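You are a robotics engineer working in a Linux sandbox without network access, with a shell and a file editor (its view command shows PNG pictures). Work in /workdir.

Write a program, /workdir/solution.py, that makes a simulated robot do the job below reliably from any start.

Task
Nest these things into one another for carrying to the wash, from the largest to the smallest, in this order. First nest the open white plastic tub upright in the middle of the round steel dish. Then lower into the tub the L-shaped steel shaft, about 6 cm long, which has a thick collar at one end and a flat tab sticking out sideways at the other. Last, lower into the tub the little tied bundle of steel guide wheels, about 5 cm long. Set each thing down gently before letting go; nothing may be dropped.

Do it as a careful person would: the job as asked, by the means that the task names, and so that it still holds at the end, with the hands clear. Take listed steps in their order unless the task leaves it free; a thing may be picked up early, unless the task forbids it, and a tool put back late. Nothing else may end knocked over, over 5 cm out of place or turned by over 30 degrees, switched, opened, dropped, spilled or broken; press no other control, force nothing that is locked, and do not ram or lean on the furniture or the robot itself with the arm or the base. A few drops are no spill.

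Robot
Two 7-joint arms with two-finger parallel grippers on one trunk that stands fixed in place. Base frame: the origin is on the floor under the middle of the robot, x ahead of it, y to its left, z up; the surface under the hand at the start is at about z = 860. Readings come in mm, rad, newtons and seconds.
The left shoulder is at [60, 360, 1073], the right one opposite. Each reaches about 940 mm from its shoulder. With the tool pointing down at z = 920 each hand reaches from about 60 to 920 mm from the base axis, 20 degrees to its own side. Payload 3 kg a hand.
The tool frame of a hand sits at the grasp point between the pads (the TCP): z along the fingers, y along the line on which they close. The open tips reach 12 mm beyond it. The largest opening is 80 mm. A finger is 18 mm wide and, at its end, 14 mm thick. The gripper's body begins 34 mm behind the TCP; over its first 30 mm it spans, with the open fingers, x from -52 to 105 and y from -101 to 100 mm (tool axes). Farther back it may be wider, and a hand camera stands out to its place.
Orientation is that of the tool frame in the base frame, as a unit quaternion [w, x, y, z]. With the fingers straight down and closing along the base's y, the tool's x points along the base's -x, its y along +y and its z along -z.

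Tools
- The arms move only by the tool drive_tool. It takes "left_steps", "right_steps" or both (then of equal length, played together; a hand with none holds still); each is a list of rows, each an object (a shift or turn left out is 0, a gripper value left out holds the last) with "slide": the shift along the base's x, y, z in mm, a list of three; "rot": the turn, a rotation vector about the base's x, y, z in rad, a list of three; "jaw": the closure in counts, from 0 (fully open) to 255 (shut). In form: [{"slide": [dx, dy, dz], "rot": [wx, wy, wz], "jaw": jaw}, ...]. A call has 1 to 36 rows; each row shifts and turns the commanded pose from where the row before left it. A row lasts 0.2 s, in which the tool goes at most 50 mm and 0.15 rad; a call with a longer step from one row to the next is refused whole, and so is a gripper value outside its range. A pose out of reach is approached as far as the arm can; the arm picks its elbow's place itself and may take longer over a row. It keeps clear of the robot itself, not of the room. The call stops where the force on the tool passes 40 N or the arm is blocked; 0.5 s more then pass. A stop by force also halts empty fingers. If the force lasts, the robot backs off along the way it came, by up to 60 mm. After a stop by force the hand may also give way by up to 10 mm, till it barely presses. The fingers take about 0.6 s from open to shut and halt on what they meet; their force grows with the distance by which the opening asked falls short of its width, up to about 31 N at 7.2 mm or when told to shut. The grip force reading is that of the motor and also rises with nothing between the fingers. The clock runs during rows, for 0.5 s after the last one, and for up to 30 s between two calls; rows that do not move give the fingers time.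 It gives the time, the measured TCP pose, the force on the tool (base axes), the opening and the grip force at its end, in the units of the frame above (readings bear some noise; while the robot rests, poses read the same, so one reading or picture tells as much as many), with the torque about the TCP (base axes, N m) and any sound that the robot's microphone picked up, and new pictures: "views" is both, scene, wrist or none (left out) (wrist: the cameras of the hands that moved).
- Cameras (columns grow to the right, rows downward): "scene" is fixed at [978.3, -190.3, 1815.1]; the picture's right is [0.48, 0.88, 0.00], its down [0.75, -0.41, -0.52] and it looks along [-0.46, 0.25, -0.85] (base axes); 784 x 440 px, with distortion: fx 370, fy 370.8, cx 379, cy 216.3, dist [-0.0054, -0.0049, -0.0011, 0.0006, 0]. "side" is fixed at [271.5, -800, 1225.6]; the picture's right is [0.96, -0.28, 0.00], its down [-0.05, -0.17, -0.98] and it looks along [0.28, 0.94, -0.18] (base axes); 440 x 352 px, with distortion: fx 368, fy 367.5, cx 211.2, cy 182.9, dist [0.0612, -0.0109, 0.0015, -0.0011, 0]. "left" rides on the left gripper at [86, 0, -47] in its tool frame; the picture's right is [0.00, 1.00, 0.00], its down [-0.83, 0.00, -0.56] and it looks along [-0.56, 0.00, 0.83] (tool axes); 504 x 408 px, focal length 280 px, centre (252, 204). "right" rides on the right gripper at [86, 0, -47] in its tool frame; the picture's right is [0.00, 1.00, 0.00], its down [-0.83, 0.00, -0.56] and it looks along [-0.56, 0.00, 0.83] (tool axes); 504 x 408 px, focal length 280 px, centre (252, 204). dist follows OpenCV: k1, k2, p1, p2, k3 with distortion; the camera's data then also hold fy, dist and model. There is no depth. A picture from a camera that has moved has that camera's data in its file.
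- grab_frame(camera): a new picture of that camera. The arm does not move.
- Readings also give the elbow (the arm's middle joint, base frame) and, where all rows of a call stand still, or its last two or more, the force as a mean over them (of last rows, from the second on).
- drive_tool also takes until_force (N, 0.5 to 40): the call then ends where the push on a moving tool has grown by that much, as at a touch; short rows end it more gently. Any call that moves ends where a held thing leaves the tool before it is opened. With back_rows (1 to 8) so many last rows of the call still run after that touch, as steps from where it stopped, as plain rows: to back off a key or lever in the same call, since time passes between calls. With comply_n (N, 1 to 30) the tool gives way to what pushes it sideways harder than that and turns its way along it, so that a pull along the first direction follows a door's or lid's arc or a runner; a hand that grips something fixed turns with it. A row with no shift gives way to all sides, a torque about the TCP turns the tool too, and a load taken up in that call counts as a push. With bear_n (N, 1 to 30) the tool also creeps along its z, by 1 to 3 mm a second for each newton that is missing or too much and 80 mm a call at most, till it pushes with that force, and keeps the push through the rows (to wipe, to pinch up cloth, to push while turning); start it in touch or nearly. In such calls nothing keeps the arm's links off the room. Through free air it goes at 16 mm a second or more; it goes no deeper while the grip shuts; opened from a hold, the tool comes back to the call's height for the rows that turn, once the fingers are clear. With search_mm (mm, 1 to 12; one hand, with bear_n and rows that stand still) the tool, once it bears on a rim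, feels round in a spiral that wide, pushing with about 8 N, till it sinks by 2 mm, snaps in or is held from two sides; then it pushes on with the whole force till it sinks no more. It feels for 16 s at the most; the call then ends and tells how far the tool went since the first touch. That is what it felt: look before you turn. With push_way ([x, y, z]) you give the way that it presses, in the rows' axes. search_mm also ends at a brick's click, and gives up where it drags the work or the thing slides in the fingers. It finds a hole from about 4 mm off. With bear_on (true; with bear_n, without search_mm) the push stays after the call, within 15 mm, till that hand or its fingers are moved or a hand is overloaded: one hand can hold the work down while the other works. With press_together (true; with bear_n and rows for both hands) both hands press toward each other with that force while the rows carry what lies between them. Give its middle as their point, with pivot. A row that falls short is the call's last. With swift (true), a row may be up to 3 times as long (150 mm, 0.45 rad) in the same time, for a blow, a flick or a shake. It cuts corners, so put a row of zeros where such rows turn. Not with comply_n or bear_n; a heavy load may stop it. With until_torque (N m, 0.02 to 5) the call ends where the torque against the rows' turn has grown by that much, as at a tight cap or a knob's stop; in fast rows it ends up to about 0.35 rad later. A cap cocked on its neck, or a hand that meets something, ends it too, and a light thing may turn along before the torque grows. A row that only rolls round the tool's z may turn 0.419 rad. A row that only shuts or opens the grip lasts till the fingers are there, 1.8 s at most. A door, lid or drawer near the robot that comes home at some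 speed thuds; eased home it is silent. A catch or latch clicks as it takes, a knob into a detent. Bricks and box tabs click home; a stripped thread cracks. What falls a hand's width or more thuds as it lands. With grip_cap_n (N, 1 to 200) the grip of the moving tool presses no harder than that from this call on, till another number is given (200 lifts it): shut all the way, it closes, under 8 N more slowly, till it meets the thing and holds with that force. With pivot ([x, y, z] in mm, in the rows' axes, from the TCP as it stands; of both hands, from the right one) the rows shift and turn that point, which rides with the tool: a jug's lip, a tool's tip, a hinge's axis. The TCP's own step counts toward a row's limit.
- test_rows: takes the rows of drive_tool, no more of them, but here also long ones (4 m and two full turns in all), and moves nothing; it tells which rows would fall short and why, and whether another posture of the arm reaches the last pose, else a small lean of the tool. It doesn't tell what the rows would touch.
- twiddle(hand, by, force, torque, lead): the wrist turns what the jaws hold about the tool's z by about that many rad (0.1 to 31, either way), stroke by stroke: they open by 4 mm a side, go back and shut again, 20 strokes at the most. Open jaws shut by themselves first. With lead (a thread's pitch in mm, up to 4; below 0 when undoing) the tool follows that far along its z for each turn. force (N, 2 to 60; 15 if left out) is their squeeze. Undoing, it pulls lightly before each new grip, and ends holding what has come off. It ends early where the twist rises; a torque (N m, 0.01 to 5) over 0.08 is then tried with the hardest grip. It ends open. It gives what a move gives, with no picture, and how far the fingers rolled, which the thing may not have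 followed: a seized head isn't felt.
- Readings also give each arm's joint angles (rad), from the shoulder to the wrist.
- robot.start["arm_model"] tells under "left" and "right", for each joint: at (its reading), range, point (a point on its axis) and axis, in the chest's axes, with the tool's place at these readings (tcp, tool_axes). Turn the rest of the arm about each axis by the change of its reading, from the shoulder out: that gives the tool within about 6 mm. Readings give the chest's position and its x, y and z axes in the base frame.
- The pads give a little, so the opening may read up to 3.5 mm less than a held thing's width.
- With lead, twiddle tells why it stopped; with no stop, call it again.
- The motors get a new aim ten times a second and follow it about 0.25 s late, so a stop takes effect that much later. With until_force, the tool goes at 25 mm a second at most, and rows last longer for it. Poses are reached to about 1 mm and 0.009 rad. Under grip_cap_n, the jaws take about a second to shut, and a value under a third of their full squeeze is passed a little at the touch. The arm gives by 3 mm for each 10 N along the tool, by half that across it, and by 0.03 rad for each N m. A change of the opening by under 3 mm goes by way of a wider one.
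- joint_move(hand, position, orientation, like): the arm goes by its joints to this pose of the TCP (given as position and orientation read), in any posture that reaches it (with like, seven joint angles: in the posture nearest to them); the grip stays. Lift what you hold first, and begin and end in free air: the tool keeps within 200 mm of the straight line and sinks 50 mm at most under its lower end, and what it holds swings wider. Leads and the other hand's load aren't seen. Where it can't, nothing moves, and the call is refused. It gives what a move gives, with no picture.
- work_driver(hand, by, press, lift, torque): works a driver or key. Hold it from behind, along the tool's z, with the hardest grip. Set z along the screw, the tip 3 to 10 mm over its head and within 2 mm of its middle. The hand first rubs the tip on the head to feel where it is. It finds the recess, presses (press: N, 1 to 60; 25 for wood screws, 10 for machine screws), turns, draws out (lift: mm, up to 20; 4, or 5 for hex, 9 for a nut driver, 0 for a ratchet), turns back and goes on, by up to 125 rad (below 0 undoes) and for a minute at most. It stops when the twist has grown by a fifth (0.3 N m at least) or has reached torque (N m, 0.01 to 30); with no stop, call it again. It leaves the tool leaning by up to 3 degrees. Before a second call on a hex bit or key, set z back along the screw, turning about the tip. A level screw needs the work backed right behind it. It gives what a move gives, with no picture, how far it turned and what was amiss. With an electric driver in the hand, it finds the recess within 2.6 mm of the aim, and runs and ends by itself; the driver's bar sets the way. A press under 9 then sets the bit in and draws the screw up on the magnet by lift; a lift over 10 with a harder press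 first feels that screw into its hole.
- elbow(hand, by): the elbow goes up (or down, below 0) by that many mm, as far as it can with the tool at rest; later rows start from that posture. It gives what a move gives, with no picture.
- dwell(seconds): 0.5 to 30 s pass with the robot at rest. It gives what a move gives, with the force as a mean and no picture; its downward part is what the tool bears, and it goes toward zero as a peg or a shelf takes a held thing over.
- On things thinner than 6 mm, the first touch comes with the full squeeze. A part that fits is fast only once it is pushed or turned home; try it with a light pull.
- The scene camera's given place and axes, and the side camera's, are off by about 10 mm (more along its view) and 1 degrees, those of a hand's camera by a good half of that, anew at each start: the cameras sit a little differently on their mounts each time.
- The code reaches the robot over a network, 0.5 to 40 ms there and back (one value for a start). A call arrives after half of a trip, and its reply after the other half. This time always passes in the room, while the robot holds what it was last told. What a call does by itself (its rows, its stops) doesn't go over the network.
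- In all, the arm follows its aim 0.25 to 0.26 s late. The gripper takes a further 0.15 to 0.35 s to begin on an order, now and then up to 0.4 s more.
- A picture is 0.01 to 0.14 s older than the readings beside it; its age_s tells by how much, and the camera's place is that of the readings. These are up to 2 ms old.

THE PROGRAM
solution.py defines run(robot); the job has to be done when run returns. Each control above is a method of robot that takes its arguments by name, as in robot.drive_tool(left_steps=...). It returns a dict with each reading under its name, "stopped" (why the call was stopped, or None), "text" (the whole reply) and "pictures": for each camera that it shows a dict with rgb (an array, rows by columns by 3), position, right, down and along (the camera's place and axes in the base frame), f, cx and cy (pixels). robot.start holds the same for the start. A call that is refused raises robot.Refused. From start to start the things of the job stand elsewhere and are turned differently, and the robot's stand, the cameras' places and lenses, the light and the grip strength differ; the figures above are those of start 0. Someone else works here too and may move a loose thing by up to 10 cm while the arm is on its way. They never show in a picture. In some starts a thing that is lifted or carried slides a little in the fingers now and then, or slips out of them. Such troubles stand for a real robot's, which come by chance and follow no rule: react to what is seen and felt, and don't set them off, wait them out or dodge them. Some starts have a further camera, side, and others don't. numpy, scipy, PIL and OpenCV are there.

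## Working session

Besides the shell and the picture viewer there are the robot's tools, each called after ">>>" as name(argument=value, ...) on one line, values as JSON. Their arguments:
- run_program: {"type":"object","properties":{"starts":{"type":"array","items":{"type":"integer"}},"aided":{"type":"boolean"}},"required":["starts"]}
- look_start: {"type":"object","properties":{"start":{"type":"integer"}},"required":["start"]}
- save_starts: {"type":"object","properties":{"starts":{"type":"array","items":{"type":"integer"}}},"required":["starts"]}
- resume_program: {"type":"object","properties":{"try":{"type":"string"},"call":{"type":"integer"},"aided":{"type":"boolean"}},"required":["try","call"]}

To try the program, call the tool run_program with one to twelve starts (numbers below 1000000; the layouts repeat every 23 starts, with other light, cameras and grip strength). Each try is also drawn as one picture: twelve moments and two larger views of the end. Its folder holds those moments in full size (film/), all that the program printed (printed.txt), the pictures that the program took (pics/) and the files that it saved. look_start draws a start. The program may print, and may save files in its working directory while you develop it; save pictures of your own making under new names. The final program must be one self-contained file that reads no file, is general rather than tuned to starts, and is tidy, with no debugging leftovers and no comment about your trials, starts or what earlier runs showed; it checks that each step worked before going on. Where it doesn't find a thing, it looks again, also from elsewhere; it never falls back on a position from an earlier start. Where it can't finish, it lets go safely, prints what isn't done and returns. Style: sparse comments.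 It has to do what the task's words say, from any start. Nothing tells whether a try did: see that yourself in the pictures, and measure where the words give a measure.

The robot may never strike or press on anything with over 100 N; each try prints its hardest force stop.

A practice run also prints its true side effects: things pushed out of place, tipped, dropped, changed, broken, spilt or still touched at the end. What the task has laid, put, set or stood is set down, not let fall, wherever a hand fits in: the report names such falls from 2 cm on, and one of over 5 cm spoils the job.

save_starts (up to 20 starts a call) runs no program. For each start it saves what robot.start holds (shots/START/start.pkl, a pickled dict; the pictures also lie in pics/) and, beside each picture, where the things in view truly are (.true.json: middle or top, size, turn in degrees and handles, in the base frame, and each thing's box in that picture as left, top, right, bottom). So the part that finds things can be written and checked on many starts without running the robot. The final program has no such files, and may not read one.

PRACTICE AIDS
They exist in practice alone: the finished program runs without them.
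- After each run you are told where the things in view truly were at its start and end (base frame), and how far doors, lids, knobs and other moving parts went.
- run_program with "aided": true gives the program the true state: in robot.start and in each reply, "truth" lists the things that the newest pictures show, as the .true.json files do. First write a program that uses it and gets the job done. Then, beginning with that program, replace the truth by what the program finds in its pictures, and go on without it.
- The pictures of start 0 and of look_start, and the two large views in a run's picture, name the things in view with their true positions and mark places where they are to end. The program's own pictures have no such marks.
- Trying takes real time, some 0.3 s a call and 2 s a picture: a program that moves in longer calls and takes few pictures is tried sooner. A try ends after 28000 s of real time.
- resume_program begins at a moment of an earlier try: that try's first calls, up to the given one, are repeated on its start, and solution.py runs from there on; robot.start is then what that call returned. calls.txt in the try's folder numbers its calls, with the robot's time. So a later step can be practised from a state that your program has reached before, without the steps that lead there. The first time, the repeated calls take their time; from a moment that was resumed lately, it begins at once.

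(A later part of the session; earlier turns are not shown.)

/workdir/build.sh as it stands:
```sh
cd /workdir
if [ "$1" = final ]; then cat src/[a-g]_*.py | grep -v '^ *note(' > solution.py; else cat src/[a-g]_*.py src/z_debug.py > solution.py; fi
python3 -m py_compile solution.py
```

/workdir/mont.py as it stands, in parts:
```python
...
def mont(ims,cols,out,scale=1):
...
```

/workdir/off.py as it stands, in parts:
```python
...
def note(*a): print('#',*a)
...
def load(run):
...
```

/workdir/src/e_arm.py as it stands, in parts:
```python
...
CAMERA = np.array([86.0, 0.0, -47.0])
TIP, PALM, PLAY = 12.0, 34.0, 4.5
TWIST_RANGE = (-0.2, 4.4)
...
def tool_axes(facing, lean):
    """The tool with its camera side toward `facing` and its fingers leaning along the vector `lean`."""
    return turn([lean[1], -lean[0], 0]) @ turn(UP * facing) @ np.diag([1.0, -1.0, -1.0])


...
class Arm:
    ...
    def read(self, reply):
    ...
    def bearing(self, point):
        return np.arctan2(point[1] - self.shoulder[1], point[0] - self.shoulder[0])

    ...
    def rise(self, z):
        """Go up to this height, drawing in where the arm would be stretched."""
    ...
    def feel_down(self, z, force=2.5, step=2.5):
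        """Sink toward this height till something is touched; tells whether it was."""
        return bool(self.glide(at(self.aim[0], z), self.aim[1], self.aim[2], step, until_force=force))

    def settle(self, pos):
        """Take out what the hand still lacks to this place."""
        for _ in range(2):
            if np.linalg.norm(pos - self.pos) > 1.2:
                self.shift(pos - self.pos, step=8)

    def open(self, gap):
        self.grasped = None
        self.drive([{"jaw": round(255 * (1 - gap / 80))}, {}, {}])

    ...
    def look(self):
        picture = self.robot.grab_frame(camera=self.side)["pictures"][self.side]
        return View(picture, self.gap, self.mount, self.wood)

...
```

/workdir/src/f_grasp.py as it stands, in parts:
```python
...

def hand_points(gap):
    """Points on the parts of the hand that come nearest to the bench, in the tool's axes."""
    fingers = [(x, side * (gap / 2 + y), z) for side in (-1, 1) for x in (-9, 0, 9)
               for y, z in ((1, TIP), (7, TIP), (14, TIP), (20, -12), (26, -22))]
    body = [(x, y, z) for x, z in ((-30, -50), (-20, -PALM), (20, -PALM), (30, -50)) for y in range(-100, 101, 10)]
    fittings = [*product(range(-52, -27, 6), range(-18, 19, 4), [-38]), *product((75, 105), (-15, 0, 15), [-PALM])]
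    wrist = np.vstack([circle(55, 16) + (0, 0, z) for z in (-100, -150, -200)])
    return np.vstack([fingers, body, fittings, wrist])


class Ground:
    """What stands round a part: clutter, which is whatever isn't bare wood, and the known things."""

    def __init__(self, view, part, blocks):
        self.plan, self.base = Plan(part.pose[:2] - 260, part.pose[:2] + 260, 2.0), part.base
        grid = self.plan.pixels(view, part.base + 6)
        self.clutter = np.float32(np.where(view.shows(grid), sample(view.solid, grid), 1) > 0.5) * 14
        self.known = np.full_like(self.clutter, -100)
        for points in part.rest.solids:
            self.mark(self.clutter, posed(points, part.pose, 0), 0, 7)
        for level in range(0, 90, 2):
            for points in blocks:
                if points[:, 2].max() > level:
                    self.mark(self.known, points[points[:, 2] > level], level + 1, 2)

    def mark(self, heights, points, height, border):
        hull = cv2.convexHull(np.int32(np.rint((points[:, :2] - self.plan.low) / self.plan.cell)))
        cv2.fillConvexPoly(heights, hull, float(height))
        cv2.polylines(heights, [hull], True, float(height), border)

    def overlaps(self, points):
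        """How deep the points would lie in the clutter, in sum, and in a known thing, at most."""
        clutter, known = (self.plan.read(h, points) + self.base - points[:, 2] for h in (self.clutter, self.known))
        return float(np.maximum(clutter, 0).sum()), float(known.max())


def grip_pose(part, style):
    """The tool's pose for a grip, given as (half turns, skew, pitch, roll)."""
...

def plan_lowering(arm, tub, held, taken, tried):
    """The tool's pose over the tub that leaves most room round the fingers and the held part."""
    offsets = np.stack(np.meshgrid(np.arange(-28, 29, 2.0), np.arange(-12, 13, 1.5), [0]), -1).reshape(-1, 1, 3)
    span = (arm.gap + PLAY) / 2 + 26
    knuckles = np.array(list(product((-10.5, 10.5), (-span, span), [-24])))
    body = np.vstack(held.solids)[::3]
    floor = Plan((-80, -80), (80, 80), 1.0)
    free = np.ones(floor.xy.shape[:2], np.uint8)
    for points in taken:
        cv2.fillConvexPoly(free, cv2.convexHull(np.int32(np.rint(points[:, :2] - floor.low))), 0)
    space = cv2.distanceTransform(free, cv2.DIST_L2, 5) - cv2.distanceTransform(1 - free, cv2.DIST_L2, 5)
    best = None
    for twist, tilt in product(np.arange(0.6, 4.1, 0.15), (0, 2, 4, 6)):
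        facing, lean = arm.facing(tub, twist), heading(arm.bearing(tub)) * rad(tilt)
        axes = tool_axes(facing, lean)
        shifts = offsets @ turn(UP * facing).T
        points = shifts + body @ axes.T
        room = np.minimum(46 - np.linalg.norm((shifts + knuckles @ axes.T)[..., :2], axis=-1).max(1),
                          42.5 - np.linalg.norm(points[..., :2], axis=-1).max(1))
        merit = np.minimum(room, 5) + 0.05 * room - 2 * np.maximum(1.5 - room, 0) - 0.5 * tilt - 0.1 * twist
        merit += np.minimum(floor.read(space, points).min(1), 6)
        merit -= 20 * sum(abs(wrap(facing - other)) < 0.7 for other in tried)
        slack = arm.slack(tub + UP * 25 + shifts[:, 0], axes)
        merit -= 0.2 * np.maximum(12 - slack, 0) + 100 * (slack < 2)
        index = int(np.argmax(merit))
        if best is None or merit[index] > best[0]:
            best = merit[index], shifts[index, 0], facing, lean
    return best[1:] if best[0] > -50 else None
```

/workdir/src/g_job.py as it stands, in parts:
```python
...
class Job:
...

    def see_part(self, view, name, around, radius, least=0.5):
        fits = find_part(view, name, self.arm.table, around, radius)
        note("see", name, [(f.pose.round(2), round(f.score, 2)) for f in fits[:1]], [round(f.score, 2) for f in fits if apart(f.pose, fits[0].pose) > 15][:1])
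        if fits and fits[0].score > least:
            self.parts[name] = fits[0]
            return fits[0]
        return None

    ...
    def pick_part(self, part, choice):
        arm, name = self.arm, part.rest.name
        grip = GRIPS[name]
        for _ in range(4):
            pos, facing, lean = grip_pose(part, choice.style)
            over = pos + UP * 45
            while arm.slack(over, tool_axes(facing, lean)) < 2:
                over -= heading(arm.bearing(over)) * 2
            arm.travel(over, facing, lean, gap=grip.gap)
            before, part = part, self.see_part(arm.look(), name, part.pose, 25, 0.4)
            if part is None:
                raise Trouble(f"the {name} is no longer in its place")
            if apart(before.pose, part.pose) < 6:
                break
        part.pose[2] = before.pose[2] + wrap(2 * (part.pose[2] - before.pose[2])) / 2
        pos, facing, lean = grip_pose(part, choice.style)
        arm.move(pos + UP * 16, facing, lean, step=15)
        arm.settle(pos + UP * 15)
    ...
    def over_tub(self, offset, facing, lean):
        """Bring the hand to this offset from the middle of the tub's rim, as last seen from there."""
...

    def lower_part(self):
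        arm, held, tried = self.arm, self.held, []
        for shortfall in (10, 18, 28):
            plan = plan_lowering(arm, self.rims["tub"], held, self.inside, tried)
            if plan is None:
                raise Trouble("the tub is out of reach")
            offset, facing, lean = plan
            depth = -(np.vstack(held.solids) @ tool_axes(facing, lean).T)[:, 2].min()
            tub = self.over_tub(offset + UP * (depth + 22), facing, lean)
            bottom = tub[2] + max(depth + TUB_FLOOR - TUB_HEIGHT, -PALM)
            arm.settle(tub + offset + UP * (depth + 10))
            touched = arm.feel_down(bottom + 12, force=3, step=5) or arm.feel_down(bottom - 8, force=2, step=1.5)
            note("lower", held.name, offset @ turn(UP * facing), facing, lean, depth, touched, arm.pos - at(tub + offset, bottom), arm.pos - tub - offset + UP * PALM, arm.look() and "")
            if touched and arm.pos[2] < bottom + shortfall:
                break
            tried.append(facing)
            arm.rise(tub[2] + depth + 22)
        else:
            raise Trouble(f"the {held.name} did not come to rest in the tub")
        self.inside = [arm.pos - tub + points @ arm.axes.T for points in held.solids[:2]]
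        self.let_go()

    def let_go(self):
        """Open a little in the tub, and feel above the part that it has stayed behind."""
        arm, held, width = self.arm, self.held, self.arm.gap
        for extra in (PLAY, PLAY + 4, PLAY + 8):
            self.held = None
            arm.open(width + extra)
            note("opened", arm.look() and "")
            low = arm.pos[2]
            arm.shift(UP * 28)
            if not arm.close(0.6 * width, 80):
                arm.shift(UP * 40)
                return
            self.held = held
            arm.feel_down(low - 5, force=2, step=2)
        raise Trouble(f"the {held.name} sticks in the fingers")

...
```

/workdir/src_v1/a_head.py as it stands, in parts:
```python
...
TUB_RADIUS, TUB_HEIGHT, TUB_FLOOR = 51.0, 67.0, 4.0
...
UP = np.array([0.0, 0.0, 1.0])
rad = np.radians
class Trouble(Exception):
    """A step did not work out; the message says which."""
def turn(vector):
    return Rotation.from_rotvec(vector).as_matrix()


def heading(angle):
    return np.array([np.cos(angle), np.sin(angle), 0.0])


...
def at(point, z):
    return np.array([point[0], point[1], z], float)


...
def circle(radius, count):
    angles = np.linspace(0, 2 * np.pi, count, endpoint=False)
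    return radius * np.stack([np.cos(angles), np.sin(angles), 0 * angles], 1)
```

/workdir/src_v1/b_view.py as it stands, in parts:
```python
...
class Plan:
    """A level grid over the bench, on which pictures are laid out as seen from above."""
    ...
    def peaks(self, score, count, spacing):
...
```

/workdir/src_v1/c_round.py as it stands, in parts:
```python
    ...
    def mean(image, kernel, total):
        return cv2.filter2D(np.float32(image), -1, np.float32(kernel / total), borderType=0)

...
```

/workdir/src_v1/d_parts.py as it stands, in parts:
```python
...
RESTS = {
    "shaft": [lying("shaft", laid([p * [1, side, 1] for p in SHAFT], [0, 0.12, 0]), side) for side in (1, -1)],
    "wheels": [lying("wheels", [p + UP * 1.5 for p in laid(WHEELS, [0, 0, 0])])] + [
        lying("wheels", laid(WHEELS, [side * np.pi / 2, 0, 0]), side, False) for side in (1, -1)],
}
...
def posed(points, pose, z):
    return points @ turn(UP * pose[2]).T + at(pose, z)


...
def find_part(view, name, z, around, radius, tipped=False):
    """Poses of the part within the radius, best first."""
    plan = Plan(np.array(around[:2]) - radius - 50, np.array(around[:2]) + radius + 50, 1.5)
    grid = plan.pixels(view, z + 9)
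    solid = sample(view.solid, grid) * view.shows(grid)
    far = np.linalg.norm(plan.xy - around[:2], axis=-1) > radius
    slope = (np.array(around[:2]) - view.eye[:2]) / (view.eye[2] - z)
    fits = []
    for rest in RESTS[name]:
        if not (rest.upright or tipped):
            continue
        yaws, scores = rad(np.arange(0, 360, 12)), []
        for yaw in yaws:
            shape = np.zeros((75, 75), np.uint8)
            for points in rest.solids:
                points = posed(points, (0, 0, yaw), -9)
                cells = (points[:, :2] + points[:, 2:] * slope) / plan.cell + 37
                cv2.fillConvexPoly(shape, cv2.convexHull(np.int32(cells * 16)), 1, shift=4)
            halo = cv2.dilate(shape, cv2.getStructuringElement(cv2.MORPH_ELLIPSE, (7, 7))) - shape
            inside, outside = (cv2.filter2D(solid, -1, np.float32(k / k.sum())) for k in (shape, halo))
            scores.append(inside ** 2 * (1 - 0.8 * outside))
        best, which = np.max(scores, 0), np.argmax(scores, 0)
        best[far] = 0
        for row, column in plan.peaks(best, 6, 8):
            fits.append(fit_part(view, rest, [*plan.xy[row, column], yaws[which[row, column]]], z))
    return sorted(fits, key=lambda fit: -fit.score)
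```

```bash
cd /workdir && cat > ed.py <<'E'
class Ed:
    def __init__(s,p): s.p='/workdir/src/'+p; s.s=open(s.p).read()
    def sub(s,old,new):
        assert s.s.count(old)==1,(s.s.count(old),old)
        s.s=s.s.replace(old,new); return s
    def span(s,a,b,new):
        i=s.s.index(a); j=s.s.index(b,i) if b else len(s.s)
        s.s=s.s[:i]+new+s.s[j:]; return s
    def save(s): open(s.p,'w').write(s.s)
E
python3 - <<'E'
from ed import Ed
Ed('d_parts.py').sub("inside ** 2 * (1 - 0.8 * outside)","inside * (1 - 0.8 * outside)").sub("plan.peaks(best, 6, 8)","plan.peaks(best, 7, 8)").save()
e=Ed('f_grasp.py')
e.span("def hand_points(gap):","class Ground:",'''# Points on the gripper's body, its fittings and the camera, in the tool's axes.
PALM = np.array([(x, y, z) for x, z in ((-30, -50), (-20, -34), (20, -34), (30, -50)) for y in range(-100, 101, 10)]
                + [*product(range(-52, -27, 6), range(-18, 19, 4), [-38]), *product((75, 105), (-15, 0, 15), [-34])])
HOVER = 18.0


def hand_points(gap):
    """Points on the parts of the hand that come nearest to the bench, in the tool's axes."""
    fingers = [(x, side * (gap / 2 + y), z) for side in (-1, 1) for x in (-9, 0, 9)
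               for y, z in ((1, TIP), (7, TIP), (14, TIP), (20, -12), (26, -22))]
    return np.vstack([fingers, PALM] + [circle(55, 16) + (0, 0, z) for z in (-100, -150, -200)])


''')
e.span("def plan_lowering(",None,'''def plan_lowering(arm, tub, held, taken):
    """The tool's pose in the tub that sets the held part on free floor with most room round the fingers.

    Gives the TCP's offsets from the middle of the rim, over the tub and at the bottom, and the tool's attitude.
    """
    offsets = np.stack(np.meshgrid(np.arange(-28, 29, 2.0), np.arange(-12, 13, 1.5), [0]), -1).reshape(-1, 1, 3)
    span = (arm.gap + PLAY) / 2 + 26
    knuckles = np.array(list(product((-10.5, 10.5), (-span, span), [-24])))
    body = np.vstack(held.solids)
    floor = Plan((-80, -80), (80, 80), 1.0)
    free = np.ones(floor.xy.shape[:2], np.uint8)
    for points in taken:
        cv2.fillConvexPoly(free, cv2.convexHull(np.int32(np.rint(points[:, :2] - floor.low))), 0)
    space = cv2.distanceTransform(free, cv2.DIST_L2, 5) - cv2.distanceTransform(1 - free, cv2.DIST_L2, 5)
    best = SimpleNamespace(merit=-50)
    for twist, tilt in product(np.arange(0.6, 4.1, 0.15), (0, 3, 6, 9, 12)):
        facing, lean = arm.facing(tub, twist), heading(arm.bearing(tub)) * rad(tilt)
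        axes = tool_axes(facing, lean)
        shifts = offsets @ turn(UP * facing).T
        part, fingers, palm = (shifts + points @ axes.T for points in (body[::3], knuckles, PALM))
        part_out, fingers_out, palm_out = (np.hypot(p[..., 0], p[..., 1]) for p in (part, fingers, palm))
        depth = -(body @ axes.T)[:, 2].min()
        needed = TUB_HEIGHT - TUB_FLOOR - depth
        sink = np.where(np.abs(palm_out - TUB_RADIUS) < 6, palm[..., 2], needed).min(1).clip(max=needed)
        room = np.minimum(46 - fingers_out.max(1), 42.5 - part_out.max(1))
        slack = arm.slack(tub + UP * (depth + HOVER) + shifts[:, 0], axes)
        merit = np.minimum(room, 5) + 0.05 * room - 2 * np.maximum(1.5 - room, 0)
        merit += np.minimum(floor.read(space, part).min(1), 6) - 0.4 * (needed - sink)
        merit -= 0.3 * tilt + 0.1 * twist + 0.3 * np.maximum(12 - slack, 0) + 100 * (slack < 4)
        index = int(np.argmax(merit))
        if merit[index] > best.merit:
            best = SimpleNamespace(merit=merit[index], facing=facing, lean=lean,
                                   over=at(shifts[index, 0], depth + HOVER), bottom=at(shifts[index, 0], -sink[index]))
    if best.merit == -50:
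        raise Trouble("the tub is out of reach")
    return best


''')
e.save()
Ed('e_arm.py').sub("TIP, PALM, PLAY = 12.0, 34.0, 4.5","TIP, PLAY = 12.0, 4.5").save()
e=Ed('g_job.py')
e.span("    def lower_part(self):","    def let_go(",'''    def lower_part(self):
        """Lower the held part till it touches; where that comes too early, try another spot in the tub."""
        arm, held, taken = self.arm, self.held, list(self.inside)
        for shortfall in (10, 14, 28):
            plan = plan_lowering(arm, self.rims["tub"], held, taken)
            tub = self.over_tub(plan.over, plan.facing, plan.lean)
            bottom = tub[2] + plan.bottom[2]
            arm.settle(tub + plan.over - UP * 8)
            touched = arm.feel_down(bottom + 12, force=3, step=5) or arm.feel_down(bottom - 8, force=2, step=1.5)
            note("lower", held.name, plan.bottom @ turn(UP * plan.facing), plan.facing, plan.lean, plan.merit, touched, arm.pos - tub - plan.bottom, arm.pos - at(tub + plan.bottom, tub[2] - 34), arm.look() and "")
            solids = [arm.pos - tub + points @ arm.axes.T for points in held.solids]
            if touched and arm.pos[2] < bottom + shortfall:
                self.inside = solids[:2]
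                return self.let_go()
            taken.append(np.vstack(solids).mean(0) + circle(8, 12))
            arm.rise(tub[2] + plan.over[2])
        raise Trouble(f"the {held.name} did not come to rest in the tub")

''')
e.sub("def see_part(self, view, name, around, radius, least=0.5):","def see_part(self, view, name, around, radius, least=0.47):")
e.sub("part.pose, 25, 0.4)","part.pose, 25, 0.42)")
e.save()
E
sh build.sh; cat > t17.py <<'E'
from off import *
L,arm,view=load('011_start202')
def held_for(name,style):
    part=SimpleNamespace(rest=RESTS[name][0],pose=np.array([850,-100,-.27 if name=='shaft' else 1.66]),base=860)
    pos,facing,lean=grip_pose(part,style); ax=tool_axes(facing,lean)
    sq=part.pose+[0,0,rad(style[1])]
    return SimpleNamespace(name=name,solids=[(posed(p,sq,860)-pos)@ax for p in part.rest.solids])
import matplotlib; matplotlib.use('Agg')
ims=[]
for tub,ss,ws in (((387,389),(0,0,18,0),(1,0,0,0)),((521,312),(0,0,26,0),(1,0,10,0)),((527,252),(0,0,18,0),(1,0,0,0)),((466,191),(0,12,34,4),(1,0,18,0)),((359,114),(0,0,18,0),(1,0,0,0)),((347,283),(0,0,28,0),(1,0,10,0)),((442,182),(0,0,20,0),(1,0,4,0)),((299,301),(0,0,18,0),(1,0,0,0))):
    tub=at(tub,942); taken=[]; im=np.full((300,300,3),255,np.uint8); P=lambda p:np.int32((150-2.5*p[:,1::-1]))
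    cv2.circle(im,(150,150),int(2.5*45),(0,0,0))
    for name,st,gap,col in (('shaft',ss,20.2,(255,0,0)),('wheels',ws,7.4,(0,0,255))):
        arm.gap=gap; h=held_for(name,st); t=time.time(); p=plan_lowering(arm,tub,h,taken); ax=tool_axes(p.facing,p.lean)
        sol=[p.bottom+q@ax.T for q in h.solids]
        print(tub[:2],name,'tw %.2f tilt %.0f'%(arm.twist(tub,p.facing),np.degrees(np.linalg.norm(p.lean))),p.bottom@turn(UP*p.facing),'hang %.1f'%(np.vstack(sol)[:,2].min()+63),'slack %.0f'%arm.slack(tub+p.over,ax),'merit %.1f t %.1f'%(p.merit,time.time()-t))
        taken=sol[:2]
        for q in sol: cv2.polylines(im,[cv2.convexHull(P(q))],True,col)
    ims.append(im)
mont(ims,4,'v/a.png',1)
E
sed -i '/matplotlib/d' t17.py; python3 t17.py
```

```text
[387. 389.] shaft tw 3.30 tilt 12 [ -6.    -1.5  -26.76] hang 0.0 slack 16 merit 7.3 t 0.9
[387. 389.] wheels tw 2.55 tilt 6 [ 14.     1.5  -29.75] hang 2.9 slack 12 merit -3.1 t 1.2
[521. 312.] shaft tw 4.05 tilt 9 [ -2.    -1.5  -25.07] hang 0.0 slack 11 merit 7.9 t 0.9
[521. 312.] wheels tw 0.60 tilt 12 [ 22.     3.   -23.96] hang 6.5 slack 6 merit -3.5 t 1.2
[527. 252.] shaft tw 0.60 tilt 0 [-10.   0. -34.] hang 0.0 slack 34 merit 8.6 t 0.9
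[527. 252.] wheels tw 2.40 tilt 0 [-20.  -0. -34.] hang 0.0 slack 11 merit 2.9 t 1.2
[466. 191.] shaft tw 0.60 tilt 0 [ -4.     0.   -21.57] hang 0.0 slack 110 merit 11.0 t 0.9
[466. 191.] wheels tw 2.40 tilt 0 [-18.     0.   -29.88] hang 0.0 slack 96 merit 4.8 t 1.1
[359. 114.] shaft tw 0.60 tilt 0 [-10.   0. -34.] hang 0.0 slack 239 merit 8.6 t 0.9
[359. 114.] wheels tw 2.40 tilt 0 [-20.  -0. -34.] hang 0.0 slack 216 merit 3.1 t 1.2
[347. 283.] shaft tw 0.60 tilt 0 [ -8.    -0.   -26.62] hang 0.0 slack 96 merit 9.5 t 0.9
[347. 283.] wheels tw 2.40 tilt 0 [-20.     0.   -31.33] hang 0.0 slack 75 merit 4.6 t 1.2
[442. 182.] shaft tw 0.60 tilt 0 [-10.    -0.   -32.45] hang 0.0 slack 138 merit 8.6 t 0.9
[442. 182.] wheels tw 2.40 tilt 0 [-20.     0.   -32.83] hang 0.0 slack 116 merit 3.3 t 1.3
[299. 301.] shaft tw 0.60 tilt 0 [-10.   0. -34.] hang 0.0 slack 100 merit 8.6 t 0.9
[299. 301.] wheels tw 2.40 tilt 0 [-20.   0. -34.] hang 0.0 slack 77 merit 2.8 t 1.3
```

View /workdir/v/a.png

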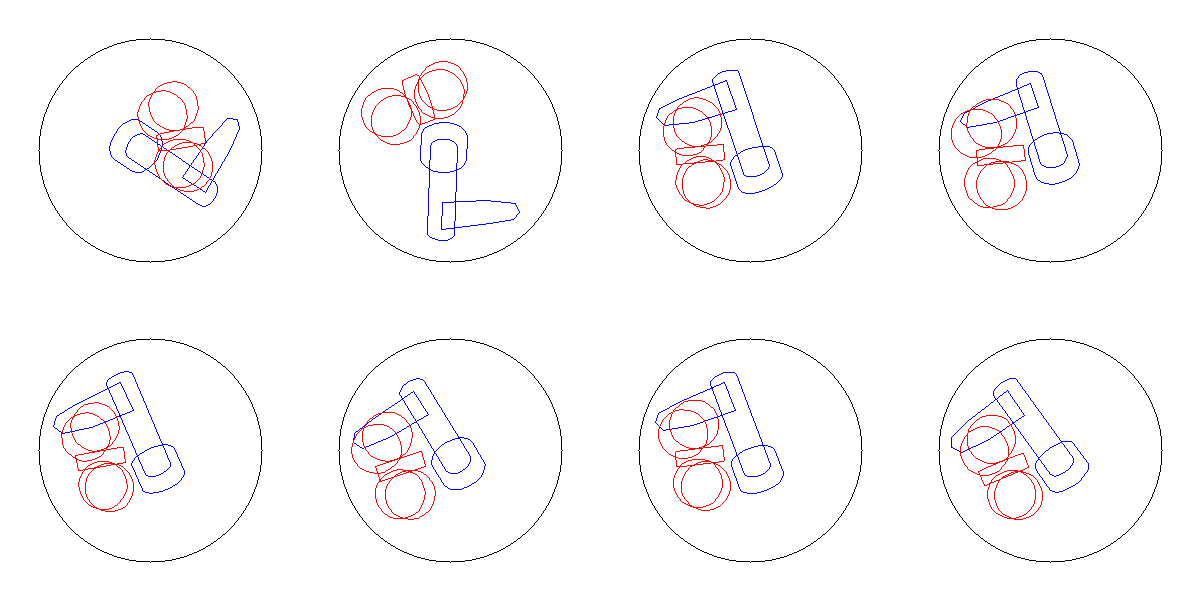

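```bash
cd /workdir && python3 - <<'E'
from ed import Ed
e=Ed('f_grasp.py')
e.sub('''        merit = np.minimum(room, 5) + 0.05 * room - 2 * np.maximum(1.5 - room, 0)
        merit += np.minimum(floor.read(space, part).min(1), 6) - 0.4 * (needed - sink)
''','''        aside = floor.read(space, part).min(1)
        merit = np.minimum(room, 5) + 0.05 * room - 2 * np.maximum(1.5 - room, 0)
        merit += np.minimum(aside, 6) - 2 * np.maximum(1 - aside, 0) - 0.4 * (needed - sink)
''').sub("(0, 3, 6, 9, 12)):","(0, 3, 6, 9, 12, 15)):").save()
E
sed -i 's/((527,252),(0,0,18,0),(1,0,0,0)),((466,191)/((527,252),(0,0,18,0),(1,0,0,0)),((400,400),(0,0,20,0),(1,0,0,0)),((380,380),(0,0,18,0),(1,0,0,0)),((530,320),(0,0,28,0),(1,0,10,0)),((515,305),(0,0,24,0),(1,0,8,0)),((466,191)/' t17.py; sh build.sh; python3 t17.py | head -16
```

```text
[387. 389.] shaft tw 3.30 tilt 12 [ -6.    -1.5  -26.76] hang 0.0 slack 16 merit 7.3 t 0.7
[387. 389.] wheels tw 2.10 tilt 6 [ 20.     1.5  -30.05] hang 2.2 slack 10 merit -3.3 t 1.0
[521. 312.] shaft tw 4.05 tilt 9 [ -2.    -1.5  -25.07] hang 0.0 slack 11 merit 7.9 t 0.7
[521. 312.] wheels tw 0.60 tilt 12 [ 22.     3.   -23.96] hang 6.5 slack 6 merit -3.5 t 0.9
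[527. 252.] shaft tw 0.60 tilt 0 [-10.   0. -34.] hang 0.0 slack 34 merit 8.6 t 0.7
[527. 252.] wheels tw 2.40 tilt 0 [-20.  -0. -34.] hang 0.0 slack 11 merit 2.9 t 1.1
[400. 400.] shaft tw 3.30 tilt 15 [ -4.    -1.5  -23.88] hang 0.0 slack 13 merit 6.4 t 1.0
[400. 400.] wheels tw 1.65 tilt 12 [ 20.     4.5  -23.22] hang 7.2 slack 5 merit -5.7 t 1.2
[380. 380.] shaft tw 3.45 tilt 9 [ -6.    -1.5  -28.23] hang 0.4 slack 17 merit 7.8 t 0.8
[380. 380.] wheels tw 2.25 tilt 3 [ 20.     1.5  -32.07] hang 1.1 slack 12 merit -0.4 t 1.1
[530. 320.] shaft tw 3.45 tilt 12 [  0.    -1.5  -20.75] hang 0.0 slack 12 merit 6.9 t 0.9
[530. 320.] wheels tw 0.60 tilt 15 [ 22.     1.5  -21.26] hang 8.7 slack 5 merit -3.3 t 1.4
[515. 305.] shaft tw 3.45 tilt 9 [ -6.    -1.5  -24.53] hang 0.0 slack 17 merit 8.2 t 0.8
[515. 305.] wheels tw 1.80 tilt 6 [-20.     1.5  -28.25] hang 2.2 slack 6 merit -2.4 t 0.9
[466. 191.] shaft tw 0.60 tilt 0 [ -4.     0.   -21.57] hang 0.0 slack 110 merit 11.0 t 0.7
[466. 191.] wheels tw 2.40 tilt 0 [-18.     0.   -29.88] hang 0.0 slack 96 merit 4.8 t 0.9
```

View /workdir/v/a.png

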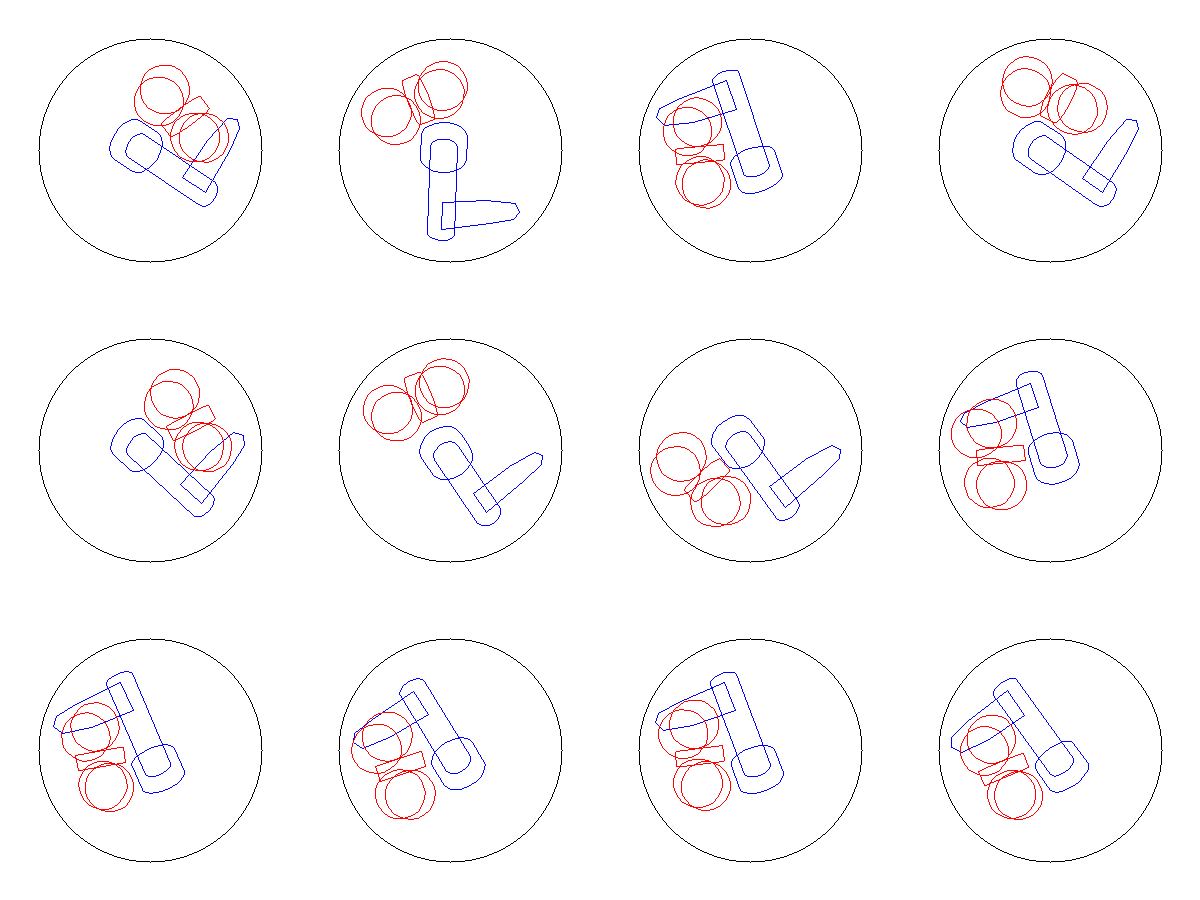

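>>> run_program(starts=[225,231,226,217,248,249], aided=true)

```text
start 225: the program ran to its end; ended at 132 s after 92 calls; force stops 0; side effects: none; picture: runs/012_start225/film.png
truly, at the start (base frame, mm): screw tub middle [456.0, 20.0, 894.0], turned -157.0 degrees; steel parts dish middle [387.0, 389.0, 881.0], turned 140.0 degrees; flag shaft middle [854.0, -74.0, 869.0], turned -9.0 degrees; tied guide wheels middle [758.0, -89.0, 875.0], turned 96.0 degrees; lifting lever middle [579.0, 521.0, 1044.0], turned to 0.0 degrees (shut 0.0, open 30.0); bagged timing belt middle [620.0, -130.0, 865.0], turned 16.0 degrees; bagged timing belt middle [627.0, -259.0, 865.0], turned 6.0 degrees; bagged timing belt middle [659.0, -177.0, 863.0], turned -22.0 degrees; bagged timing belt top middle [667.0, -116.0, 863.0], turned to 0.0 degrees (shut 0.0, open 70.0); bagged timing belt middle [616.0, -58.0, 867.0], turned -11.0 degrees; bagged timing belt top middle [681.0, -260.0, 863.0], turned to 0.0 degrees (shut 0.0, open 70.0); bagged timing belt top middle [703.0, -199.0, 862.0], turned to 0.0 degrees (shut 0.0, open 70.0); bagged timing belt top middle [668.0, -64.0, 866.0], turned to 0.5 degrees (shut 0.0, open 70.0); bagged timing belt top middle [714.0, -104.0, 861.0], turned to -0.0 degrees (shut 0.0, open 70.0); bagged timing belt top middle [719.0, -80.0, 865.0], turned to -0.7 degrees (shut 0.0, open 70.0); bagged timing belt top middle [736.0, -249.0, 862.0], turned to -0.0 degrees (shut 0.0, open 70.0)
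truly, at the end (base frame, mm): screw tub middle [386.0, 384.0, 908.0], turned -139.0 degrees; steel parts dish middle [387.0, 389.0, 881.0], turned 140.0 degrees; flag shaft middle [388.0, 373.0, 885.0], turned -117.0 degrees; tied guide wheels middle [401.0, 369.0, 895.0], turned 40.0 degrees; lifting lever middle [579.0, 521.0, 1044.0], turned to 0.0 degrees (shut 0.0, open 30.0); gauge zero key middle [580.0, 585.0, 985.0], slid to -0.0 (shut 0.0, open 2.0); gauge spindle middle [589.0, 585.0, 998.0], slid to -0.0 (shut 0.0, open 30.0); height gauge middle [615.0, 585.0, 967.0], turned -90.0 degrees; bagged adjusting bolt middle [673.0, 112.0, 865.0], turned -7.0 degrees; bagged guide strips middle [706.0, 169.0, 864.0], turned 14.0 degrees; long adjusting screw middle [658.0, 44.0, 866.0], turned -33.0 degrees
truly, parts that move: lifting lever turns from 0 (shut) to 30 (open) degrees: 0 at the start, 0 to 0 on the way, 0 at the end; bagged timing belt top turns from 0 (shut) to 70 (open) degrees: 0 at the start, 0 to 0 on the way, 0 at the end; bagged timing belt top turns from 0 (shut) to 70 (open) degrees: 0 at the start, 0 to 0 on the way, 0 at the end; bagged timing belt top turns from 0 (shut) to 70 (open) degrees: 0 at the start, 0 to 0 on the way, 0 at the end; bagged timing belt top turns from 0 (shut) to 70 (open) degrees: 0.5 at the start, 0.5 to 0.5 on the way, 0.5 at the end; bagged timing belt top turns from 0 (shut) to 70 (open) degrees: -0 at the start, -0 to -0 on the way, -0 at the end; bagged timing belt top turns from 0 (shut) to 70 (open) degrees: -0.7 at the start, -0.7 to -0.7 on the way, -0.7 at the end; bagged timing belt top turns from 0 (shut) to 70 (open) degrees: -0 at the start, -0 to -0 on the way, -0 at the end

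start 231: the program ran to its end; ended at 148 s after 102 calls; force stops 0; side effects: none; picture: runs/012_start231/film.png
truly, at the start (base frame, mm): screw tub middle [395.0, -57.0, 894.0], turned 85.0 degrees; steel parts dish middle [521.0, 312.0, 881.0], turned 101.0 degrees; flag shaft middle [904.0, -74.0, 869.0], turned -9.0 degrees; tied guide wheels middle [835.0, -70.0, 875.0], turned 97.0 degrees; lifting lever middle [629.0, 521.0, 1044.0], turned to 0.0 degrees (shut 0.0, open 30.0); bagged timing belt middle [677.0, -259.0, 865.0], turned 6.0 degrees; bagged timing belt middle [709.0, -177.0, 863.0], turned -22.0 degrees; bagged timing belt middle [670.0, -130.0, 865.0], turned 16.0 degrees; bagged timing belt top middle [731.0, -260.0, 863.0], turned to 0.0 degrees (shut 0.0, open 70.0); bagged timing belt top middle [753.0, -199.0, 862.0], turned to 0.0 degrees (shut 0.0, open 70.0); bagged timing belt top middle [717.0, -116.0, 863.0], turned to 0.0 degrees (shut 0.0, open 70.0); bagged timing belt top middle [786.0, -249.0, 862.0], turned to -0.0 degrees (shut 0.0, open 70.0); bagged timing belt middle [666.0, -58.0, 867.0], turned -11.0 degrees; bagged timing belt top middle [718.0, -65.0, 866.0], turned to 0.0 degrees (shut 0.0, open 70.0); bagged timing belt top middle [801.0, -211.0, 861.0], turned to -0.0 degrees (shut 0.0, open 70.0); bagged timing belt top middle [764.0, -104.0, 861.0], turned to -0.0 degrees (shut 0.0, open 70.0)
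truly, at the end (base frame, mm): screw tub middle [520.0, 306.0, 908.0], turned 99.0 degrees; steel parts dish middle [521.0, 312.0, 881.0], turned 101.0 degrees; flag shaft middle [507.0, 303.0, 885.0], turned -168.0 degrees; tied guide wheels middle [510.0, 288.0, 895.0], turned -22.0 degrees; lifting lever middle [629.0, 521.0, 1044.0], turned to 0.0 degrees (shut 0.0, open 30.0); bagged adjusting bolt middle [723.0, 112.0, 865.0], turned -7.0 degrees; bagged guide strips middle [756.0, 169.0, 864.0], turned 14.0 degrees; gauge spindle middle [639.0, 585.0, 998.0], slid to -0.0 (shut 0.0, open 30.0); long adjusting screw middle [708.0, 44.0, 866.0], turned -33.0 degrees; round spring post middle [728.0, 66.0, 862.0], turned -174.0 degrees; short adjusting bolt middle [708.0, 36.0, 864.0], turned -25.0 degrees; round spring post middle [742.0, 79.0, 862.0], turned 171.0 degrees; long adjusting screw middle [728.0, 60.0, 863.0], turned -173.0 degrees; hex spring post middle [750.0, 72.0, 863.0], turned -9.0 degrees; short adjusting bolt middle [690.0, 10.0, 863.0], turned -112.0 degrees; bagged pink foam middle [828.0, 253.0, 871.0], turned -92.0 degrees
truly, parts that move: lifting lever turns from 0 (shut) to 30 (open) degrees: 0 at the start, 0 to 0 on the way, 0 at the end; bagged timing belt top turns from 0 (shut) to 70 (open) degrees: 0 at the start, 0 to 0 on the way, 0 at the end; bagged timing belt top turns from 0 (shut) to 70 (open) degrees: 0 at the start, 0 to 0 on the way, 0 at the end; bagged timing belt top turns from 0 (shut) to 70 (open) degrees: 0 at the start, 0 to 0 on the way, 0 at the end; bagged timing belt top turns from 0 (shut) to 70 (open) degrees: -0 at the start, -0 to -0 on the way, -0 at the end; bagged timing belt top turns from 0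 (shut) to 70 (open) degrees: 0 at the start, 0 to 0 on the way, 0 at the end; bagged timing belt top turns from 0 (shut) to 70 (open) degrees: -0 at the start, -0 to -0 on the way, -0 at the end; bagged timing belt top turns from 0 (shut) to 70 (open) degrees: -0 at the start, -0 to -0 on the way, -0 at the end

start 226: the program ran to its end; ended at 125 s after 90 calls; force stops 0; side effects: none; picture: runs/012_start226/film.png
truly, at the start (base frame, mm): screw tub middle [553.0, -76.0, 894.0], turned -93.0 degrees; steel parts dish middle [466.0, 191.0, 881.0], turned 85.0 degrees; flag shaft middle [954.0, -124.0, 869.0], turned -9.0 degrees; tied guide wheels middle [885.0, -120.0, 875.0], turned 97.0 degrees; lifting lever middle [679.0, 471.0, 1044.0], turned to 0.0 degrees (shut 0.0, open 30.0); bagged timing belt middle [720.0, -180.0, 865.0], turned 16.0 degrees; bagged timing belt middle [716.0, -108.0, 867.0], turned -11.0 degrees; bagged timing belt middle [727.0, -309.0, 865.0], turned 6.0 degrees; bagged timing belt middle [759.0, -227.0, 863.0], turned -22.0 degrees; bagged timing belt top middle [767.0, -166.0, 863.0], turned to 0.0 degrees (shut 0.0, open 70.0); bagged adjusting bolt middle [773.0, 62.0, 865.0], turned -7.0 degrees; bagged timing belt top middle [768.0, -115.0, 866.0], turned to 0.0 degrees (shut 0.0, open 70.0); bagged guide strips middle [806.0, 119.0, 864.0], turned 14.0 degrees; long adjusting screw middle [758.0, -6.0, 866.0], turned -33.0 degrees; bagged timing belt top middle [781.0, -310.0, 863.0], turned to 0.0 degrees (shut 0.0, open 70.0); short adjusting bolt middle [758.0, -14.0, 864.0], turned -25.0 degrees
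truly, at the end (base frame, mm): screw tub middle [467.0, 189.0, 908.0], turned -72.0 degrees; steel parts dish middle [466.0, 191.0, 881.0], turned 85.0 degrees; flag shaft middle [475.0, 201.0, 885.0], turned 31.0 degrees; tied guide wheels middle [464.0, 217.0, 895.0], turned 9.0 degrees; lifting lever middle [679.0, 471.0, 1044.0], turned to 0.0 degrees (shut 0.0, open 30.0); bagged adjusting bolt middle [773.0, 62.0, 865.0], turned -7.0 degrees; gauge spindle middle [689.0, 535.0, 998.0], slid to -0.0 (shut 0.0, open 30.0); long adjusting screw middle [758.0, -6.0, 866.0], turned -33.0 degrees; short adjusting bolt middle [758.0, -14.0, 864.0], turned -25.0 degrees; short adjusting bolt middle [740.0, -40.0, 863.0], turned -112.0 degrees
truly, parts that move: lifting lever turns from 0 (shut) to 30 (open) degrees: 0 at the start, 0 to 0 on the way, 0 at the end; bagged timing belt top turns from 0 (shut) to 70 (open) degrees: 0 at the start, 0 to 0 on the way, 0 at the end; bagged timing belt top turns from 0 (shut) to 70 (open) degrees: 0 at the start, 0 to 0 on the way, 0 at the end; bagged timing belt top turns from 0 (shut) to 70 (open) degrees: 0 at the start, 0 to 0 on the way, 0 at the end; bagged timing belt top turns from 0 (shut) to 70 (open) degrees: 0 at the start, 0 to 0 on the way, 0 at the end; gauge spindle slides from 0 (shut) to 30 (open) mm: -0 at the start, -0 to -0 on the way, -0 at the end; gauge zero key slides from 0 (shut) to 2 (open) mm: -0 at the start, -0 to -0 on the way, -0 at the end; bagged timing belt top turns from 0 (shut) to 70 (open) degrees: 0 at the start, 0 to 0 on the way, 0 at the end

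start 217: the program ran to its end; ended at 124 s after 88 calls; force stops 0; side effects: none; picture: runs/012_start217/film.png
truly, at the start (base frame, mm): screw tub middle [511.0, -64.0, 894.0], turned -68.0 degrees; steel parts dish middle [428.0, 220.0, 881.0], turned -71.0 degrees; flag shaft middle [954.0, -174.0, 869.0], turned -9.0 degrees; tied guide wheels middle [885.0, -170.0, 875.0], turned 97.0 degrees; lifting lever middle [679.0, 421.0, 1044.0], turned to 0.0 degrees (shut 0.0, open 30.0); gauge spindle middle [689.0, 485.0, 998.0], slid to -0.0 (shut 0.0, open 30.0); gauge zero key middle [680.0, 485.0, 985.0], slid to -0.0 (shut 0.0, open 2.0); bagged adjusting bolt middle [773.0, 12.0, 865.0], turned -7.0 degrees; bagged guide strips middle [806.0, 69.0, 864.0], turned 14.0 degrees; socket screw middle [820.0, 31.0, 862.0], turned 157.0 degrees; long adjusting screw middle [758.0, -56.0, 866.0], turned -33.0 degrees; round spring post middle [792.0, -21.0, 862.0], turned 171.0 degrees; round spring post middle [778.0, -34.0, 862.0], turned -174.0 degrees; bagged pink foam middle [878.0, 153.0, 871.0], turned -92.0 degrees; long adjusting screw middle [778.0, -40.0, 863.0], turned -173.0 degrees; short adjusting bolt middle [758.0, -64.0, 864.0], turned -25.0 degrees
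truly, at the end (base frame, mm): screw tub middle [428.0, 220.0, 908.0], turned -45.0 degrees; steel parts dish middle [428.0, 220.0, 881.0], turned -71.0 degrees; flag shaft middle [438.0, 231.0, 885.0], turned 34.0 degrees; tied guide wheels middle [422.0, 246.0, 893.0], turned 15.0 degrees; lifting lever middle [679.0, 421.0, 1044.0], turned to 0.0 degrees (shut 0.0, open 30.0); gauge zero key middle [680.0, 485.0, 985.0], slid to -0.0 (shut 0.0, open 2.0); gauge spindle middle [689.0, 485.0, 998.0], slid to -0.0 (shut 0.0, open 30.0)
truly, parts that move: lifting lever turns from 0 (shut) to 30 (open) degrees: 0 at the start, 0 to 0 on the way, 0 at the end; gauge spindle slides from 0 (shut) to 30 (open) mm: -0 at the start, -0 to -0 on the way, -0 at the end; gauge zero key slides from 0 (shut) to 2 (open) mm: -0 at the start, -0 to -0 on the way, -0 at the end; bagged timing belt top turns from 0 (shut) to 70 (open) degrees: 0 at the start, 0 to 0 on the way, 0 at the end; stop unit plunger slides from 0 (shut) to 5 (open) mm: -0 at the start, -0 to -0 on the way, -0 at the end; bagged timing belt top turns from 0 (shut) to 70 (open) degrees: 0 at the start, 0 to 0 on the way, 0 at the end; bagged timing belt top turns from 0 (shut) to 70 (open) degrees: -0 at the start, -0 to -0 on the way, -0 at the end; bagged timing belt top turns from 0 (shut) to 70 (open) degrees: 0 at the start, 0 to 0 on the way, 0 at the end

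start 248: the program ran to its end; ended at 133 s after 94 calls; force stops 0; side effects: none; picture: runs/012_start248/film.png
truly, at the start (base frame, mm): screw tub middle [456.0, 20.0, 894.0], turned -157.0 degrees; steel parts dish middle [387.0, 389.0, 881.0], turned 140.0 degrees; flag shaft middle [854.0, -74.0, 869.0], turned -9.0 degrees; tied guide wheels middle [758.0, -89.0, 875.0], turned 96.0 degrees; lifting lever middle [579.0, 521.0, 1044.0], turned to 0.0 degrees (shut 0.0, open 30.0); bagged timing belt middle [620.0, -130.0, 865.0], turned 16.0 degrees; bagged timing belt middle [616.0, -58.0, 867.0], turned -11.0 degrees; bagged timing belt middle [659.0, -177.0, 863.0], turned -22.0 degrees; bagged timing belt top middle [667.0, -116.0, 863.0], turned to 0.0 degrees (shut 0.0, open 70.0); bagged timing belt top middle [668.0, -64.0, 866.0], turned to 0.5 degrees (shut 0.0, open 70.0); bagged timing belt middle [627.0, -258.0, 865.0], turned 6.0 degrees; bagged timing belt top middle [703.0, -199.0, 862.0], turned to 0.0 degrees (shut 0.0, open 70.0); bagged timing belt top middle [714.0, -104.0, 861.0], turned to -0.0 degrees (shut 0.0, open 70.0); bagged timing belt top middle [681.0, -260.0, 863.0], turned to 0.0 degrees (shut 0.0, open 70.0); bagged timing belt top middle [719.0, -80.0, 865.0], turned to -0.7 degrees (shut 0.0, open 70.0); socket screw middle [657.0, -2.0, 862.0], turned 83.0 degrees
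truly, at the end (base frame, mm): screw tub middle [389.0, 389.0, 908.0], turned -136.0 degrees; steel parts dish middle [387.0, 389.0, 881.0], turned 140.0 degrees; flag shaft middle [382.0, 380.0, 892.0], turned -110.0 degrees; tied guide wheels middle [406.0, 382.0, 893.0], turned 44.0 degrees; lifting lever middle [579.0, 521.0, 1044.0], turned to 0.0 degrees (shut 0.0, open 30.0); gauge spindle middle [589.0, 585.0, 998.0], slid to -0.0 (shut 0.0, open 30.0); height gauge middle [615.0, 585.0, 967.0], turned -90.0 degrees; bagged adjusting bolt middle [673.0, 112.0, 865.0], turned -7.0 degrees; bagged guide strips middle [706.0, 169.0, 864.0], turned 14.0 degrees; long adjusting screw middle [658.0, 44.0, 866.0], turned -33.0 degrees
truly, parts that move: lifting lever turns from 0 (shut) to 30 (open) degrees: 0 at the start, 0 to 0 on the way, 0 at the end; bagged timing belt top turns from 0 (shut) to 70 (open) degrees: 0 at the start, 0 to 0 on the way, 0 at the end; bagged timing belt top turns from 0 (shut) to 70 (open) degrees: 0.5 at the start, 0.5 to 0.5 on the way, 0.5 at the end; bagged timing belt top turns from 0 (shut) to 70 (open) degrees: 0 at the start, 0 to 0 on the way, 0 at the end; bagged timing belt top turns from 0 (shut) to 70 (open) degrees: -0 at the start, -0 to -0 on the way, -0 at the end; bagged timing belt top turns from 0 (shut) to 70 (open) degrees: 0 at the start, 0 to 0 on the way, 0 at the end; bagged timing belt top turns from 0 (shut) to 70 (open) degrees: -0.7 at the start, -0.7 to -0.7 on the way, -0.7 at the end; gauge spindle slides from 0 (shut) to 30 (open) mm: -0 at the start, -0 to -0 on the way, -0 at the end

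start 249: the program ran to its end; ended at 123 s after 89 calls; force stops 0; side effects: none; picture: runs/012_start249/film.png
truly, at the start (base frame, mm): screw tub middle [553.0, -76.0, 894.0], turned -93.0 degrees; steel parts dish middle [466.0, 191.0, 881.0], turned 85.0 degrees; flag shaft middle [954.0, -124.0, 869.0], turned -9.0 degrees; tied guide wheels middle [885.0, -120.0, 875.0], turned 97.0 degrees; bagged timing belt middle [720.0, -180.0, 865.0], turned 16.0 degrees; lifting lever middle [679.0, 471.0, 1044.0], turned to 0.0 degrees (shut 0.0, open 30.0); bagged timing belt middle [716.0, -108.0, 867.0], turned -11.0 degrees; bagged timing belt middle [727.0, -309.0, 865.0], turned 6.0 degrees; bagged timing belt middle [759.0, -227.0, 863.0], turned -22.0 degrees; bagged timing belt top middle [767.0, -166.0, 863.0], turned to 0.0 degrees (shut 0.0, open 70.0); bagged timing belt top middle [768.0, -115.0, 866.0], turned to 0.0 degrees (shut 0.0, open 70.0)
truly, at the end (base frame, mm): screw tub middle [467.0, 190.0, 908.0], turned -72.0 degrees; steel parts dish middle [466.0, 191.0, 881.0], turned 85.0 degrees; flag shaft middle [480.0, 195.0, 887.0], turned 17.0 degrees; tied guide wheels middle [463.0, 215.0, 893.0], turned 16.0 degrees; lifting lever middle [679.0, 471.0, 1044.0], turned to 0.0 degrees (shut 0.0, open 30.0); bagged adjusting bolt middle [773.0, 62.0, 865.0], turned -7.0 degrees; gauge spindle middle [689.0, 535.0, 998.0], slid to -0.0 (shut 0.0, open 30.0); long adjusting screw middle [758.0, -6.0, 866.0], turned -33.0 degrees; short adjusting bolt middle [758.0, -14.0, 864.0], turned -25.0 degrees; short adjusting bolt middle [740.0, -40.0, 863.0], turned -112.0 degrees
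truly, parts that move: lifting lever turns from 0 (shut) to 30 (open) degrees: 0 at the start, 0 to 0 on the way, 0 at the end; bagged timing belt top turns from 0 (shut) to 70 (open) degrees: 0 at the start, 0 to 0 on the way, 0 at the end; bagged timing belt top turns from 0 (shut) to 70 (open) degrees: 0 at the start, 0 to 0 on the way, 0 at the end; gauge spindle slides from 0 (shut) to 30 (open) mm: -0 at the start, -0 to -0 on the way, -0 at the end; gauge zero key slides from 0 (shut) to 2 (open) mm: -0 at the start, -0 to -0 on the way, -0 at the end; bagged timing belt top turns from 0 (shut) to 70 (open) degrees: 0 at the start, 0 to 0 on the way, 0 at the end; bagged timing belt top turns from 0 (shut) to 70 (open) degrees: 0 at the start, 0 to 0 on the way, 0 at the end; bagged timing belt top turns from 0 (shut) to 70 (open) degrees: -0 at the start, -0 to -0 on the way, -0 at the end
```

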